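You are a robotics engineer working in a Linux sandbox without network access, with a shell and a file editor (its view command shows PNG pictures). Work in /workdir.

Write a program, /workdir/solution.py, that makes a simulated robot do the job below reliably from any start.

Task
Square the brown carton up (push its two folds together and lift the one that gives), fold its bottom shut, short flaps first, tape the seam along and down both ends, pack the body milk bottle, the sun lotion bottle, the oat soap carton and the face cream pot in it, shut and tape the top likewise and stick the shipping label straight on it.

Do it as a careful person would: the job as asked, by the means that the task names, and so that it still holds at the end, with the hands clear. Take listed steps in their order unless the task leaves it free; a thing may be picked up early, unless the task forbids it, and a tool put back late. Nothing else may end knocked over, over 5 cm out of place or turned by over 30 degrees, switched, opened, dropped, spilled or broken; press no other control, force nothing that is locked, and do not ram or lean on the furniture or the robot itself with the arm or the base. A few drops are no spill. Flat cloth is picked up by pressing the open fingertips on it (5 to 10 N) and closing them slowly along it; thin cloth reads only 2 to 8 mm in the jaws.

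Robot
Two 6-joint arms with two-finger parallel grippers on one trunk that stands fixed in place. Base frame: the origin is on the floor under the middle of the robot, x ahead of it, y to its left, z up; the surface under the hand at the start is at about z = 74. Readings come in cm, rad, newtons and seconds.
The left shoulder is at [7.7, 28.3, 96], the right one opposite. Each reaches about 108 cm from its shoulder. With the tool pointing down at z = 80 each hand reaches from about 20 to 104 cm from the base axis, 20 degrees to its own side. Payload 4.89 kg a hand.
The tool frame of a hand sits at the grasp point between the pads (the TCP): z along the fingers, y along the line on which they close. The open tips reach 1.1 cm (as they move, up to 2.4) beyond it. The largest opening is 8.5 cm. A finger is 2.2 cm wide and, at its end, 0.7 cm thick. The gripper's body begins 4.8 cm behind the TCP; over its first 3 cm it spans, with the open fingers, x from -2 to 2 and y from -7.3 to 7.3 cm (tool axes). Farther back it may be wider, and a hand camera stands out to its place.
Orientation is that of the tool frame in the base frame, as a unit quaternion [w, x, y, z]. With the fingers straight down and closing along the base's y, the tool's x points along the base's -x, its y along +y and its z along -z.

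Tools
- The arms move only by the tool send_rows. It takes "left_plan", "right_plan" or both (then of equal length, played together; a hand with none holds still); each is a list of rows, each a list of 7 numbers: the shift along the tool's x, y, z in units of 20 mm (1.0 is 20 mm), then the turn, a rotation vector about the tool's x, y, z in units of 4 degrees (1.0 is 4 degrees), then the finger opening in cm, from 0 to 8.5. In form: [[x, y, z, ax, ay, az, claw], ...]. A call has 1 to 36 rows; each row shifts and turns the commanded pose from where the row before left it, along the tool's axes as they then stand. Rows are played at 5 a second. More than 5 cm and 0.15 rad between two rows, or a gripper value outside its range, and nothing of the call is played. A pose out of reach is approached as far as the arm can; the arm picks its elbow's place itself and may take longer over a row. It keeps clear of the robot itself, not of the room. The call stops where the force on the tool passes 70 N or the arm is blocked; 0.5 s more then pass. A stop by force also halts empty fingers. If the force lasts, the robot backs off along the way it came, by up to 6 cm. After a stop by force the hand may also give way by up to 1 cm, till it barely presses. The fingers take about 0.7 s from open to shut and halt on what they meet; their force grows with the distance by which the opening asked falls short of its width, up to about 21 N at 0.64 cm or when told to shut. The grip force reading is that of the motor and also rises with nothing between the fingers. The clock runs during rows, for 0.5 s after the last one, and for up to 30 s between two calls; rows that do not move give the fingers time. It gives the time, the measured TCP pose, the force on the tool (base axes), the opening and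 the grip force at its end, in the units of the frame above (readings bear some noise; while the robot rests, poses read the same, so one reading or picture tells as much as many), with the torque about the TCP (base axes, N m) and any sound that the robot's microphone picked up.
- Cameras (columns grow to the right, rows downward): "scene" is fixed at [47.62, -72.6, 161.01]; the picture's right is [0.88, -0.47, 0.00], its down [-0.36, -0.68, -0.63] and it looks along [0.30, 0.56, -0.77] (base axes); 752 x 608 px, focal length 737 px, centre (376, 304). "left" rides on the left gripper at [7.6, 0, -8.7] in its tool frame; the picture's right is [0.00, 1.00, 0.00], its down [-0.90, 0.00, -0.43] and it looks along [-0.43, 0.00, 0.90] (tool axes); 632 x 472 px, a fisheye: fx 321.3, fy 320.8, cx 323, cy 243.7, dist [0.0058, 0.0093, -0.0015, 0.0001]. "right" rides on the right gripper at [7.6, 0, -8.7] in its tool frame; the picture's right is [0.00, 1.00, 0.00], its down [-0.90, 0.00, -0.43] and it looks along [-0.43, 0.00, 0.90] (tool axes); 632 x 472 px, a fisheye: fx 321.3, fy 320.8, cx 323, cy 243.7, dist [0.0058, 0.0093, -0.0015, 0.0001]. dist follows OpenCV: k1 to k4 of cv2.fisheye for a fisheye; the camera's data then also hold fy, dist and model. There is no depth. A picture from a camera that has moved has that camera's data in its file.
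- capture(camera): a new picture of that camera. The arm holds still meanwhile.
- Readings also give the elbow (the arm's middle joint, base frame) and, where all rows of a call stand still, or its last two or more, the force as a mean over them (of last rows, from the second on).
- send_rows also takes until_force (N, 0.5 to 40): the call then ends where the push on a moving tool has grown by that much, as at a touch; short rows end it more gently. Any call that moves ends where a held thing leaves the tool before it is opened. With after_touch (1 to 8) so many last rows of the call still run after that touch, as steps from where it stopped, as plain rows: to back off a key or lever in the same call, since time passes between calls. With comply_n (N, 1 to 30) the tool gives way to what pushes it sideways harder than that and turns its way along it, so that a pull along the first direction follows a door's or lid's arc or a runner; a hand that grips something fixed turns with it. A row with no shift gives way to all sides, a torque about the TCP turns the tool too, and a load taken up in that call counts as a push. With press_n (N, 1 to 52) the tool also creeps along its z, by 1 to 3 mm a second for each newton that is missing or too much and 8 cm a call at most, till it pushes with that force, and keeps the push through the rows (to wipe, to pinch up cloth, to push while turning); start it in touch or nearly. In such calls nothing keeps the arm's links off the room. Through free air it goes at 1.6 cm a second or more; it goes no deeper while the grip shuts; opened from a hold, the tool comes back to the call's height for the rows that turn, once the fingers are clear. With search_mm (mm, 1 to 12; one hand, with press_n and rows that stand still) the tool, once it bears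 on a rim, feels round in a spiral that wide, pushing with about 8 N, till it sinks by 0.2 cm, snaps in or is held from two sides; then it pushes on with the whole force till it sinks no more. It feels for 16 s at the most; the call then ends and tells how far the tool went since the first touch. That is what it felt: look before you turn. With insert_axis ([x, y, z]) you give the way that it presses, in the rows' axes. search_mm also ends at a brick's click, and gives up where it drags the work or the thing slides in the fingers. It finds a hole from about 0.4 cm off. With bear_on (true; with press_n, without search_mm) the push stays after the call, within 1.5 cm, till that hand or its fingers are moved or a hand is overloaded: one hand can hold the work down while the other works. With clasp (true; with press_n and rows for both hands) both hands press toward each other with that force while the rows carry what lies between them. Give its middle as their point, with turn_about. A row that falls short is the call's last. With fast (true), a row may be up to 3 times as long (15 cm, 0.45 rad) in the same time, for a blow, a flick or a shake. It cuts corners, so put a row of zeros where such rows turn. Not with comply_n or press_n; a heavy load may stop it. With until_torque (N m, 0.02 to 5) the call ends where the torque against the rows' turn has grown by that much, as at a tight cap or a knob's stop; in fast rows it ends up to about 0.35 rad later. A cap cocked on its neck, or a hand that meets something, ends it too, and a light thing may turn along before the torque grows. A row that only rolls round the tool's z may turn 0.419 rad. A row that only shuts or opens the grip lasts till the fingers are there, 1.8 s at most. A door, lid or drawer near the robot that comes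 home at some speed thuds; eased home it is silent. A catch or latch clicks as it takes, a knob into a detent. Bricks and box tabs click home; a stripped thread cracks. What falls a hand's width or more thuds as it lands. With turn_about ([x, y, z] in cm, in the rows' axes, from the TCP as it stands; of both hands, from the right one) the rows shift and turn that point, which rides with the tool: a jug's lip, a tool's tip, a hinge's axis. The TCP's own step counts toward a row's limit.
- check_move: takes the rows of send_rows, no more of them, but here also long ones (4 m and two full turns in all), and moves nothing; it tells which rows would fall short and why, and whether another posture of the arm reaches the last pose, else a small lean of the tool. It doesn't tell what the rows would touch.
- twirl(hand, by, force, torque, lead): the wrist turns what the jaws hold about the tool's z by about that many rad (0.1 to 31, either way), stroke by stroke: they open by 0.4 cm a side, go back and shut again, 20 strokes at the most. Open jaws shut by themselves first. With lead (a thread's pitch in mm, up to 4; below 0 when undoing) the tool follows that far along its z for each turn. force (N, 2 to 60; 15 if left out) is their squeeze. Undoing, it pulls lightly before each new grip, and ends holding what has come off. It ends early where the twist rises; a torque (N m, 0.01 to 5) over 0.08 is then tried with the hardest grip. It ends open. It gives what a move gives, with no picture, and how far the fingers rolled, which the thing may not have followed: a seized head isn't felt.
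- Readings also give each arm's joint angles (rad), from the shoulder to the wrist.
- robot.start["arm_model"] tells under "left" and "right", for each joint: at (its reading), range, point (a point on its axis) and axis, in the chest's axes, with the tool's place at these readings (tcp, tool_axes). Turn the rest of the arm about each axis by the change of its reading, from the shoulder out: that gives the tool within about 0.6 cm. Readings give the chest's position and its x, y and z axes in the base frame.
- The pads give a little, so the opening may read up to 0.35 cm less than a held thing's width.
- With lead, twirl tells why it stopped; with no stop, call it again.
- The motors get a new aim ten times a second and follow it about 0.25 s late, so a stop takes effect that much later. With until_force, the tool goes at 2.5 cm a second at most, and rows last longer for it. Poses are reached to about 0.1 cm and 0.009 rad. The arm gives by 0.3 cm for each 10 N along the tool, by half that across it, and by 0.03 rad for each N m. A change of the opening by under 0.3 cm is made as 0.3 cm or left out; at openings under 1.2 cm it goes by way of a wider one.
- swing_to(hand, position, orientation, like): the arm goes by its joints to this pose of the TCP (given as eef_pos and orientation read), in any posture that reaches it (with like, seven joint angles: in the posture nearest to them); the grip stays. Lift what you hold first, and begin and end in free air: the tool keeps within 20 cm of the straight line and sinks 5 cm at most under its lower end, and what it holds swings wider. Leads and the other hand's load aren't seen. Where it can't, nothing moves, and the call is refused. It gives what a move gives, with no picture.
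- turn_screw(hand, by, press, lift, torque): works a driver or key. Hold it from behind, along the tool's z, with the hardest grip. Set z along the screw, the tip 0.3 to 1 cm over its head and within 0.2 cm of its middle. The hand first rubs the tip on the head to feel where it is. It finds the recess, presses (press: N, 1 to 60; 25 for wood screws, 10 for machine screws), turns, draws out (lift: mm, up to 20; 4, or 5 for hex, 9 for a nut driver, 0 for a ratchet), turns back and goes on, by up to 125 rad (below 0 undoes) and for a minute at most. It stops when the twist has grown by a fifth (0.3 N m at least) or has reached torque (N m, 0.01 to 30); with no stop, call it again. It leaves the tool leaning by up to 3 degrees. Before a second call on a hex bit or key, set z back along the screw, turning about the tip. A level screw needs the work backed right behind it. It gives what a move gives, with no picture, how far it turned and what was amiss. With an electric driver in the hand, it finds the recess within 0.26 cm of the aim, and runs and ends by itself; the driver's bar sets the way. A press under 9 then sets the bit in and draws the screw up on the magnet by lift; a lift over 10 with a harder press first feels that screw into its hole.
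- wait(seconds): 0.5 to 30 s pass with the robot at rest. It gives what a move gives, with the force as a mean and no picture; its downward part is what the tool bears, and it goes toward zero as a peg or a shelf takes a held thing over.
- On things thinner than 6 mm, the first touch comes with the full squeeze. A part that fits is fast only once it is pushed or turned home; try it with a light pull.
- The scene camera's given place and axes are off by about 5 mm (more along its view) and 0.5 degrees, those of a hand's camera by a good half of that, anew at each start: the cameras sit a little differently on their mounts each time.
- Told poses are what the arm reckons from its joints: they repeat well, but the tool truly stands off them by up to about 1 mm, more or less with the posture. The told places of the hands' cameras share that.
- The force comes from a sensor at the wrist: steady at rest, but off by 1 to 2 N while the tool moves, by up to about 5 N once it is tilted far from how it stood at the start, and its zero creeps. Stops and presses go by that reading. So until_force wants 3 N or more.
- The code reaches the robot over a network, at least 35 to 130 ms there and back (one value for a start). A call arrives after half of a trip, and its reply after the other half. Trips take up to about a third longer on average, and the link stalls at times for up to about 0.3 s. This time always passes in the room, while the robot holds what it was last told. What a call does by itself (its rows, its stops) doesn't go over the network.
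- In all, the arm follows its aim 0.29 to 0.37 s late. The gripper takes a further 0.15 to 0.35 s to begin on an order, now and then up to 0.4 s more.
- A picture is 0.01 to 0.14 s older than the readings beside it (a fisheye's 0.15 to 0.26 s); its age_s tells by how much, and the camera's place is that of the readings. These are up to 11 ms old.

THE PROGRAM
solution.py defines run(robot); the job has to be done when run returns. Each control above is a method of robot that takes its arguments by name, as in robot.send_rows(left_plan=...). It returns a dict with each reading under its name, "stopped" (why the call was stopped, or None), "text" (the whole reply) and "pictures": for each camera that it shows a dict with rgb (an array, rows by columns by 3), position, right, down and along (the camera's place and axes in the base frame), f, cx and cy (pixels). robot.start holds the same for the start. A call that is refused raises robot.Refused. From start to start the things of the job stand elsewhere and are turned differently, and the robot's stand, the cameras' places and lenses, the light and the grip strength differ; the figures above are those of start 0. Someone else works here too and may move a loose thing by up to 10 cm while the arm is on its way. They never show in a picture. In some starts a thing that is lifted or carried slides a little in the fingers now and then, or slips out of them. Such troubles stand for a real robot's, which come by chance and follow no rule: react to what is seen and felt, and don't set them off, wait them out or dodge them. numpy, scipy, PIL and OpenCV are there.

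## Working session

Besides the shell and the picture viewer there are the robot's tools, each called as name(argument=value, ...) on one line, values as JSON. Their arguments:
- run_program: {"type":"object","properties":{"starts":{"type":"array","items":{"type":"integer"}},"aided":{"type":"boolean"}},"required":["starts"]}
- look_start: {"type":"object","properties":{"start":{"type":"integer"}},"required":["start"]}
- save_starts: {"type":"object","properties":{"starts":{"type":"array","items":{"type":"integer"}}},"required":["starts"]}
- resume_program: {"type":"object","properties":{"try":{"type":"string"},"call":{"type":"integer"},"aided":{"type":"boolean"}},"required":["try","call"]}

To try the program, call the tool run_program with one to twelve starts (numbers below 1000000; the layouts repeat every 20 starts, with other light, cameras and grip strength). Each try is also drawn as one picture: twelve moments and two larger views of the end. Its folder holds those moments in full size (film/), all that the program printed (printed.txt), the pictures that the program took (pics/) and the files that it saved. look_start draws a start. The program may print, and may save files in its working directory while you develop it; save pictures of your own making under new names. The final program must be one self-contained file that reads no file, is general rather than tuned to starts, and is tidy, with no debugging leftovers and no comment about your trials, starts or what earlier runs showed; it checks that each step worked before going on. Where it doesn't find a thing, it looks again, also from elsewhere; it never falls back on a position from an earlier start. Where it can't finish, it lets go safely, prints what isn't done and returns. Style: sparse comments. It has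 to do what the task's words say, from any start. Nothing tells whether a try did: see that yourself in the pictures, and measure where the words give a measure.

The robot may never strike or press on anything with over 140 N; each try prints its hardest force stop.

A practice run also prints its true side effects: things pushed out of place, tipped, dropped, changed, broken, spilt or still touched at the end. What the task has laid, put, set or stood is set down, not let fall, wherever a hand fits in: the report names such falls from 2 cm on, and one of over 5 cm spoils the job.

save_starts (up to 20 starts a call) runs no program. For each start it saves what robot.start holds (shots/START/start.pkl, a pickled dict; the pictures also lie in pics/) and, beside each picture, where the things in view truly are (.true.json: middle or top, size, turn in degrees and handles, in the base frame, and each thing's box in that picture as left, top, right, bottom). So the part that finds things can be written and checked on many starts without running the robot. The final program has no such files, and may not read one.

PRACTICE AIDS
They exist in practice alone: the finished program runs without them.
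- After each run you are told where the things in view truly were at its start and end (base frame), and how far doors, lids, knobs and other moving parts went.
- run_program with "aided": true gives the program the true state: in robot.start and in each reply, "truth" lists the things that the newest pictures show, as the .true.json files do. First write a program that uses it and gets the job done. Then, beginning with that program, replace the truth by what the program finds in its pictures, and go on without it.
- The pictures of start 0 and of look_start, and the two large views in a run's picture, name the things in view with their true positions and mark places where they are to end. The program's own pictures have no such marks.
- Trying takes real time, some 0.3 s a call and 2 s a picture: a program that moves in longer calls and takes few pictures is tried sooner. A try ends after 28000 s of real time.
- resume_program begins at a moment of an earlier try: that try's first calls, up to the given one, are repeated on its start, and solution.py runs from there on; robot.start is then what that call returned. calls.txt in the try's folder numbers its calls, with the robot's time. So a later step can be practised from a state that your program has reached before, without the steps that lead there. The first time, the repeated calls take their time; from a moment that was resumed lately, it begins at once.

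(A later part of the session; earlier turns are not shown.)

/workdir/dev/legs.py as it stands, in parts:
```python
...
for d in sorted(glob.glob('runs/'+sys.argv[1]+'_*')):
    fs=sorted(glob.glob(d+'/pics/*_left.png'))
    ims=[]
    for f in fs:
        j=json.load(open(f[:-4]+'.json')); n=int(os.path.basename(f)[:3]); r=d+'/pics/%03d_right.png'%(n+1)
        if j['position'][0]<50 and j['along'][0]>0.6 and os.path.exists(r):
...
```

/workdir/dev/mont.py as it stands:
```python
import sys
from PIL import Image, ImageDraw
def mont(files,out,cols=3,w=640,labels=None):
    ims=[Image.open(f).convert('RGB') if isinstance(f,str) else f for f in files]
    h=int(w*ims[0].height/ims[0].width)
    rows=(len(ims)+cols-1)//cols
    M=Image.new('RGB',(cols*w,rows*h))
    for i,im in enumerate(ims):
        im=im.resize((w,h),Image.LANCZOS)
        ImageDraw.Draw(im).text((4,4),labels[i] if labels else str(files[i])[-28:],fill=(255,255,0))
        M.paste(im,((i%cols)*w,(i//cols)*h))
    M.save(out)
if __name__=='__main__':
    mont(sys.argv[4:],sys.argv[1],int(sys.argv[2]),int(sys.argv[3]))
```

View /workdir/view/ends.png

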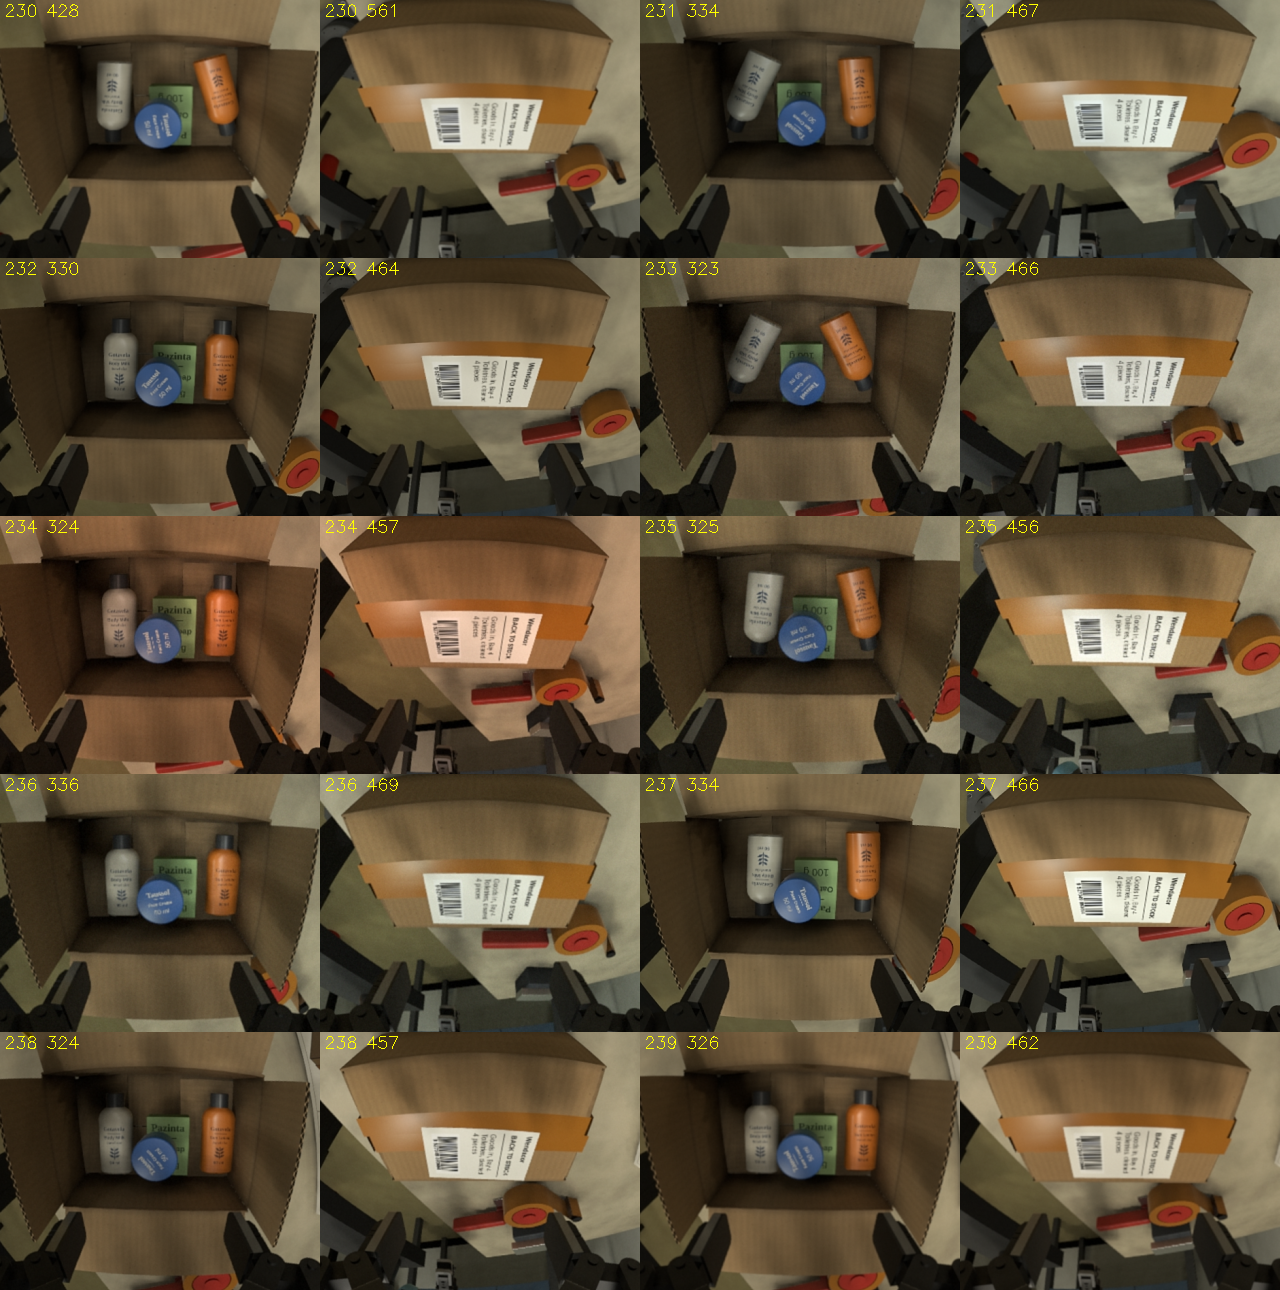

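View /workdir/view/legs.png

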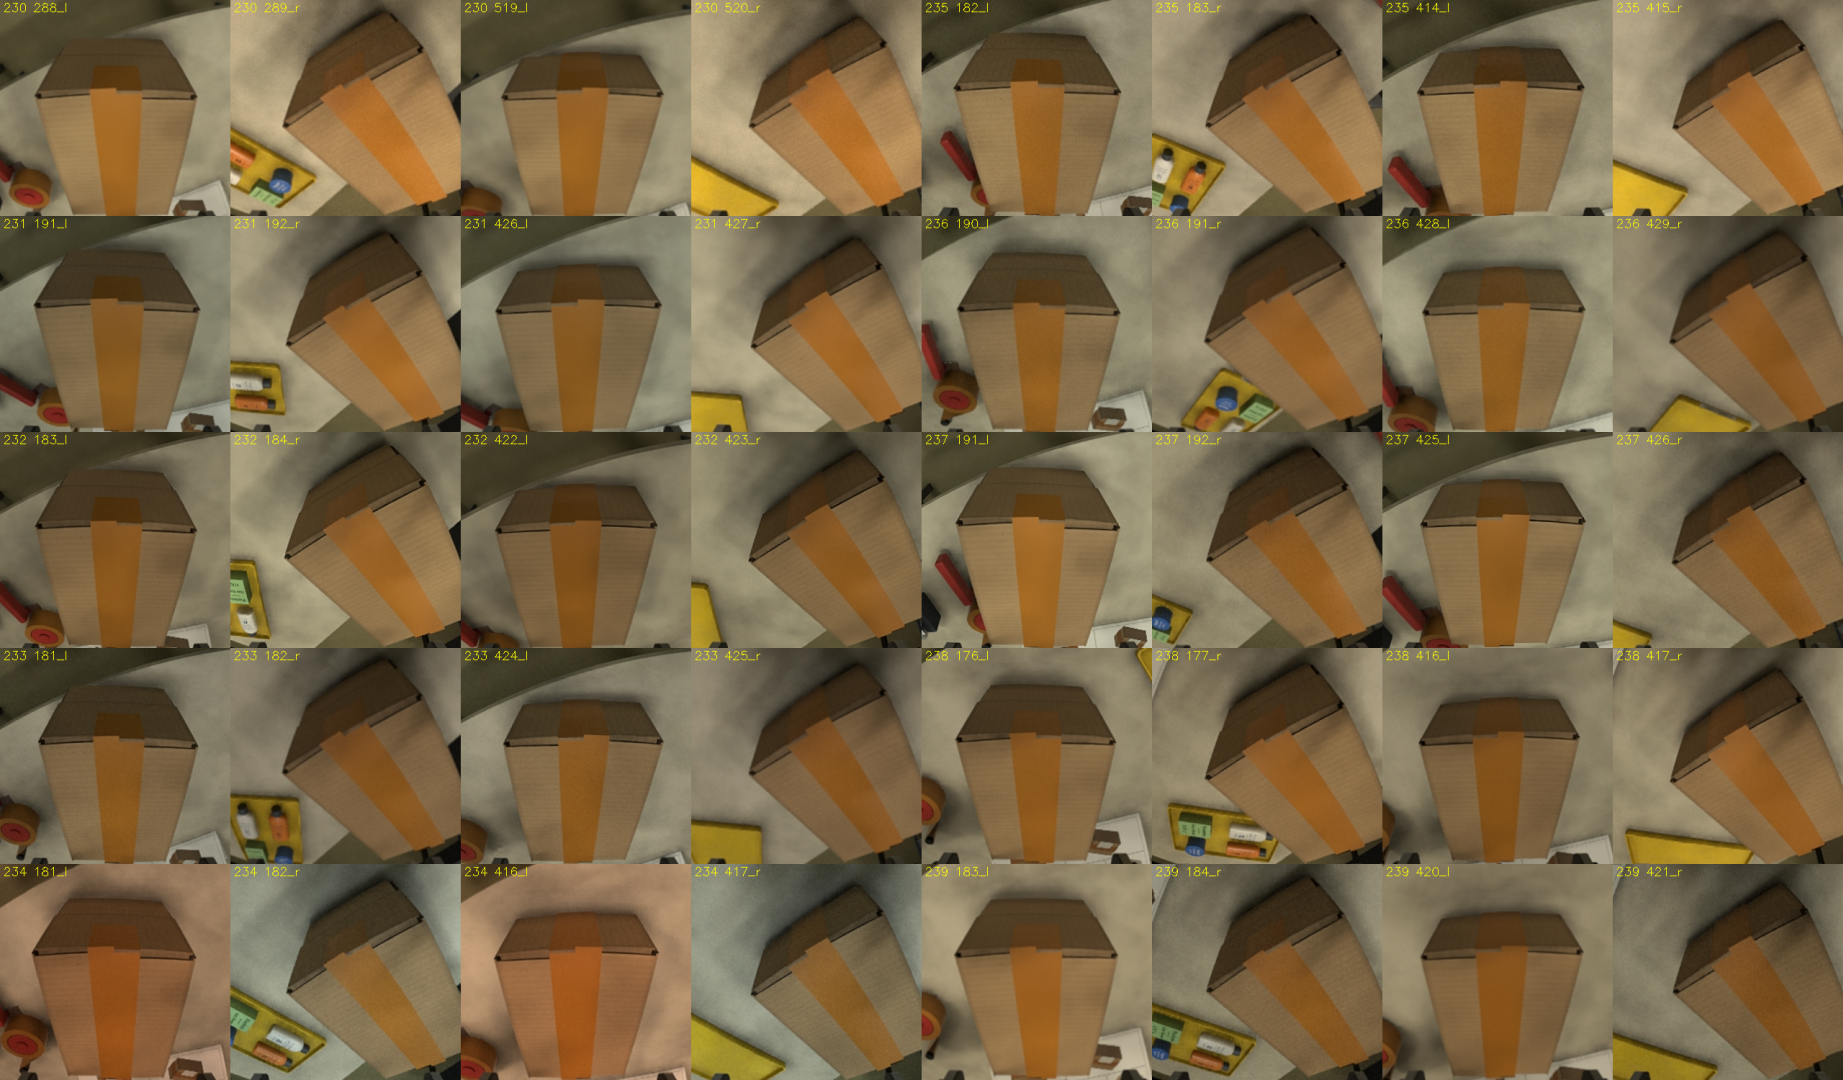

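save_starts(starts=[220,221,222,223,224,225,226,227,228,229,230,231,232,233,234,235,236,237,238,239])

```text
shots/220: start.pkl, pics/000_scene.true.json, pics/000_right.true.json, pics/000_left.true.json
shots/221: start.pkl, pics/000_scene.true.json, pics/000_right.true.json, pics/000_left.true.json
shots/222: start.pkl, pics/000_scene.true.json, pics/000_right.true.json, pics/000_left.true.json
shots/223: start.pkl, pics/000_scene.true.json, pics/000_right.true.json, pics/000_left.true.json
shots/224: start.pkl, pics/000_scene.true.json, pics/000_right.true.json, pics/000_left.true.json
shots/225: start.pkl, pics/000_scene.true.json, pics/000_right.true.json, pics/000_left.true.json
shots/226: start.pkl, pics/000_scene.true.json, pics/000_right.true.json, pics/000_left.true.json
shots/227: start.pkl, pics/000_scene.true.json, pics/000_right.true.json, pics/000_left.true.json
shots/228: start.pkl, pics/000_scene.true.json, pics/000_right.true.json, pics/000_left.true.json
shots/229: start.pkl, pics/000_scene.true.json, pics/000_right.true.json, pics/000_left.true.json
shots/230: start.pkl, pics/000_scene.true.json, pics/000_right.true.json, pics/000_left.true.json
shots/231: start.pkl, pics/000_scene.true.json, pics/000_right.true.json, pics/000_left.true.json
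shots/232: start.pkl, pics/000_scene.true.json, pics/000_right.true.json, pics/000_left.true.json
shots/233: start.pkl, pics/000_scene.true.json, pics/000_right.true.json, pics/000_left.true.json
shots/234: start.pkl, pics/000_scene.true.json, pics/000_right.true.json, pics/000_left.true.json
shots/235: start.pkl, pics/000_scene.true.json, pics/000_right.true.json, pics/000_left.true.json
shots/236: start.pkl, pics/000_scene.true.json, pics/000_right.true.json, pics/000_left.true.json
shots/237: start.pkl, pics/000_scene.true.json, pics/000_right.true.json, pics/000_left.true.json
shots/238: start.pkl, pics/000_scene.true.json, pics/000_right.true.json, pics/000_left.true.json
shots/239: start.pkl, pics/000_scene.true.json, pics/000_right.true.json, pics/000_left.true.json
```

```bash
cd /workdir && OMP_NUM_THREADS=1 python3 dev/labels.py 057 058
```

```text
220 [ 63.8    0.92 158.77] 0.96 hang [ 0.16 -0.24 -1.44] 0.93 stuck [-0.35 -0.   -1.1 ] 0.98
221 [ 60.33   0.27 159.83] 0.94 hang [ 0.   -0.11 -2.44] 0.93 stuck [-0.35 -0.11 -0.04] 0.96
222 [ 60.99  -0.63 159.53] 0.91 hang [ 0.32  0.11 -1.14] 0.92 stuck [-0.35  0.05 -0.5 ] 0.96
223 [ 59.96  10.27 159.67] 0.92 hang [ 0.08  0.05 -1.68] 0.93 stuck [-0.25  0.02 -0.16] 0.97
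224 [ 60.13   0.18 161.62] 0.94 hang [ 0.12  0.04 -2.2 ] 0.92 stuck [-0.38 -0.02  0.16] 0.98
225 [ 60.     0.28 159.49] 0.92 hang [-0.21  0.07 -1.63] 0.93 stuck [-0.31 -0.01  0.34] 0.97
226 [ 59.4    0.48 160.41] 0.94 hang [ 0.07  0.01 -2.14] 0.93 stuck [-0.38  0.03  0.92] 0.97
227 [ 59.73   0.56 159.19] 0.94 hang [ 0.05 -0.16 -2.71] 0.92 stuck [-0.32 -0.05 -0.39] 0.96
228 [ 60.04   0.67 159.24] 0.93 hang [-0.18  0.3   0.17] 0.91 stuck [-0.53 -0.25 -0.87] 0.96
229 [ 59.72   0.65 160.58] 0.93 hang [ 0.11  0.04 -0.92] 0.92 stuck [-0.2  -0.09 -1.64] 0.96
230 [ 69.03   0.54 161.  ] 0.94 hang [ 0.14  0.04 -1.21] 0.91 stuck [-0.05 -0.27 -1.35] 0.98
231 [ 61.27  -0.21 160.38] 0.94 hang [ 0.17 -0.25 -1.15] 0.92 stuck [-0.32 -0.19 -0.55] 0.98
232 [ 64.33   0.41 160.46] 0.95 hang [ 0.29 -0.16 -1.98] 0.93 stuck [-0.33  0.04 -0.1 ] 0.97
233 [ 60.91  -0.11 161.46] 0.93 hang [-0.03  0.33 -0.03] 0.92 stuck [-0.3  -0.22 -0.82] 0.98
234 [ 60.26   0.73 160.27] 0.93 hang [0.04 0.63 0.11] 0.91 stuck [-0.37  0.28 -1.84] 0.96
235 [ 59.97   9.04 159.54] 0.94 hang [ 0.41  0.11 -0.6 ] 0.92 stuck [-0.2  -0.05 -1.97] 0.97
236 [ 59.43   0.45 159.91] 0.93 hang [ 0.24  0.28 -0.88] 0.93 stuck [-0.3  -0.03 -0.47] 0.97
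237 [ 59.9    3.63 160.02] 0.93 hang [ 0.11  0.2  -1.1 ] 0.93 stuck [-0.37  0.03 -0.17] 0.97
238 [ 59.97   0.38 158.33] 0.93 hang [ 0.27  0.07 -1.18] 0.93 stuck [-0.34 -0.2  -3.26] 0.97
239 [ 60.06  -0.16 158.87] 0.93 hang [-0.09  0.27 -0.91] 0.91 stuck [-0.39  0.05 -1.11] 0.96
```

View /workdir/view/labels.png

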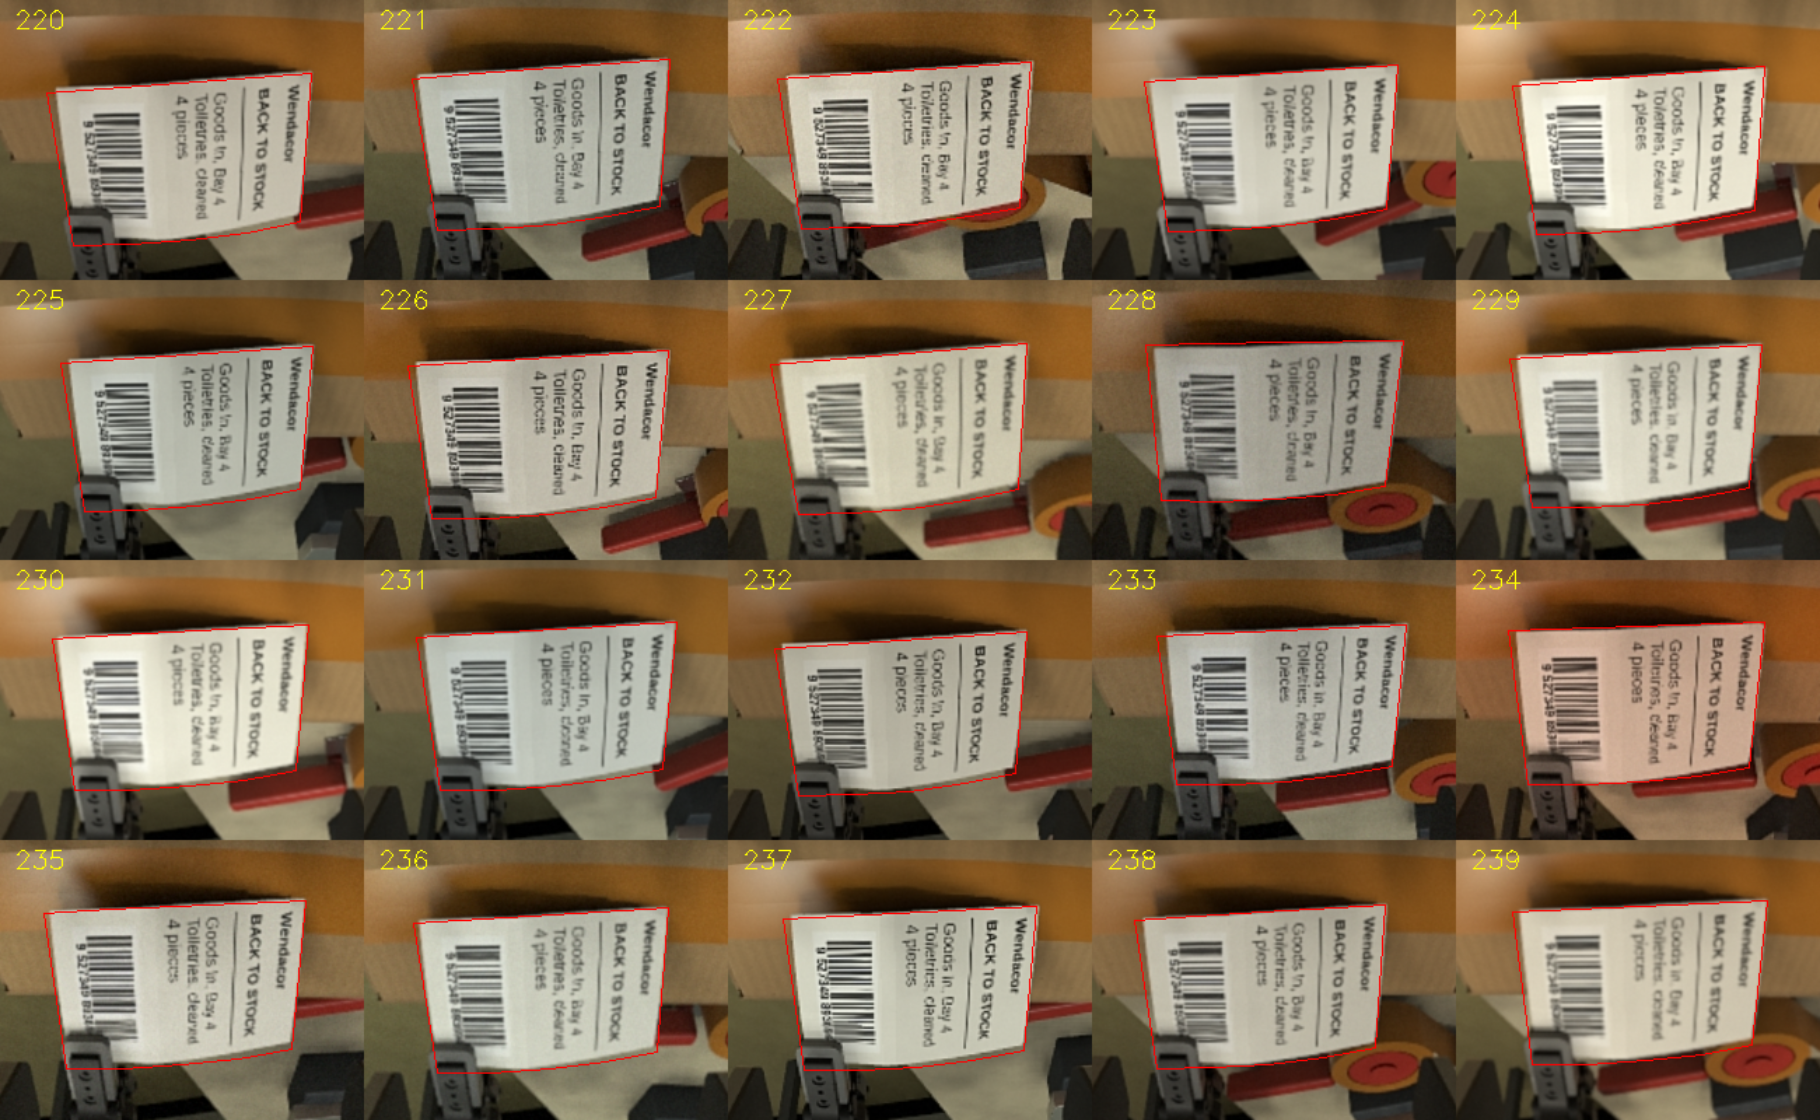

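```bash
cd /workdir && ls runs/058_start230/pics | grep png | sed 's/_left.png/l/;s/_right.png/r/;s/_scene.png/s/' | awk -F'[lrs]' '$1>115 && $1<292' | tr '\n' ' '
```

```text
120l 121r 124r 130r 139l 149l 150r 153r 156r 160l 161r 180l 181r 184l 185r 189l 190r 193r 196r 200l 201r 217l 218r 221r 224r 228l 229r 232r 237r 246l 249l 284l 285r 288l 289r 
```

```bash
cd /workdir && p=runs/058_start230/pics; python3 dev/mont.py view/m.png 4 440 $p/130_right.png $p/139_left.png $p/150_right.png $p/156_right.png $p/190_right.png $p/196_right.png $p/224_right.png $p/246_left.png
```

```text
(no output)
```

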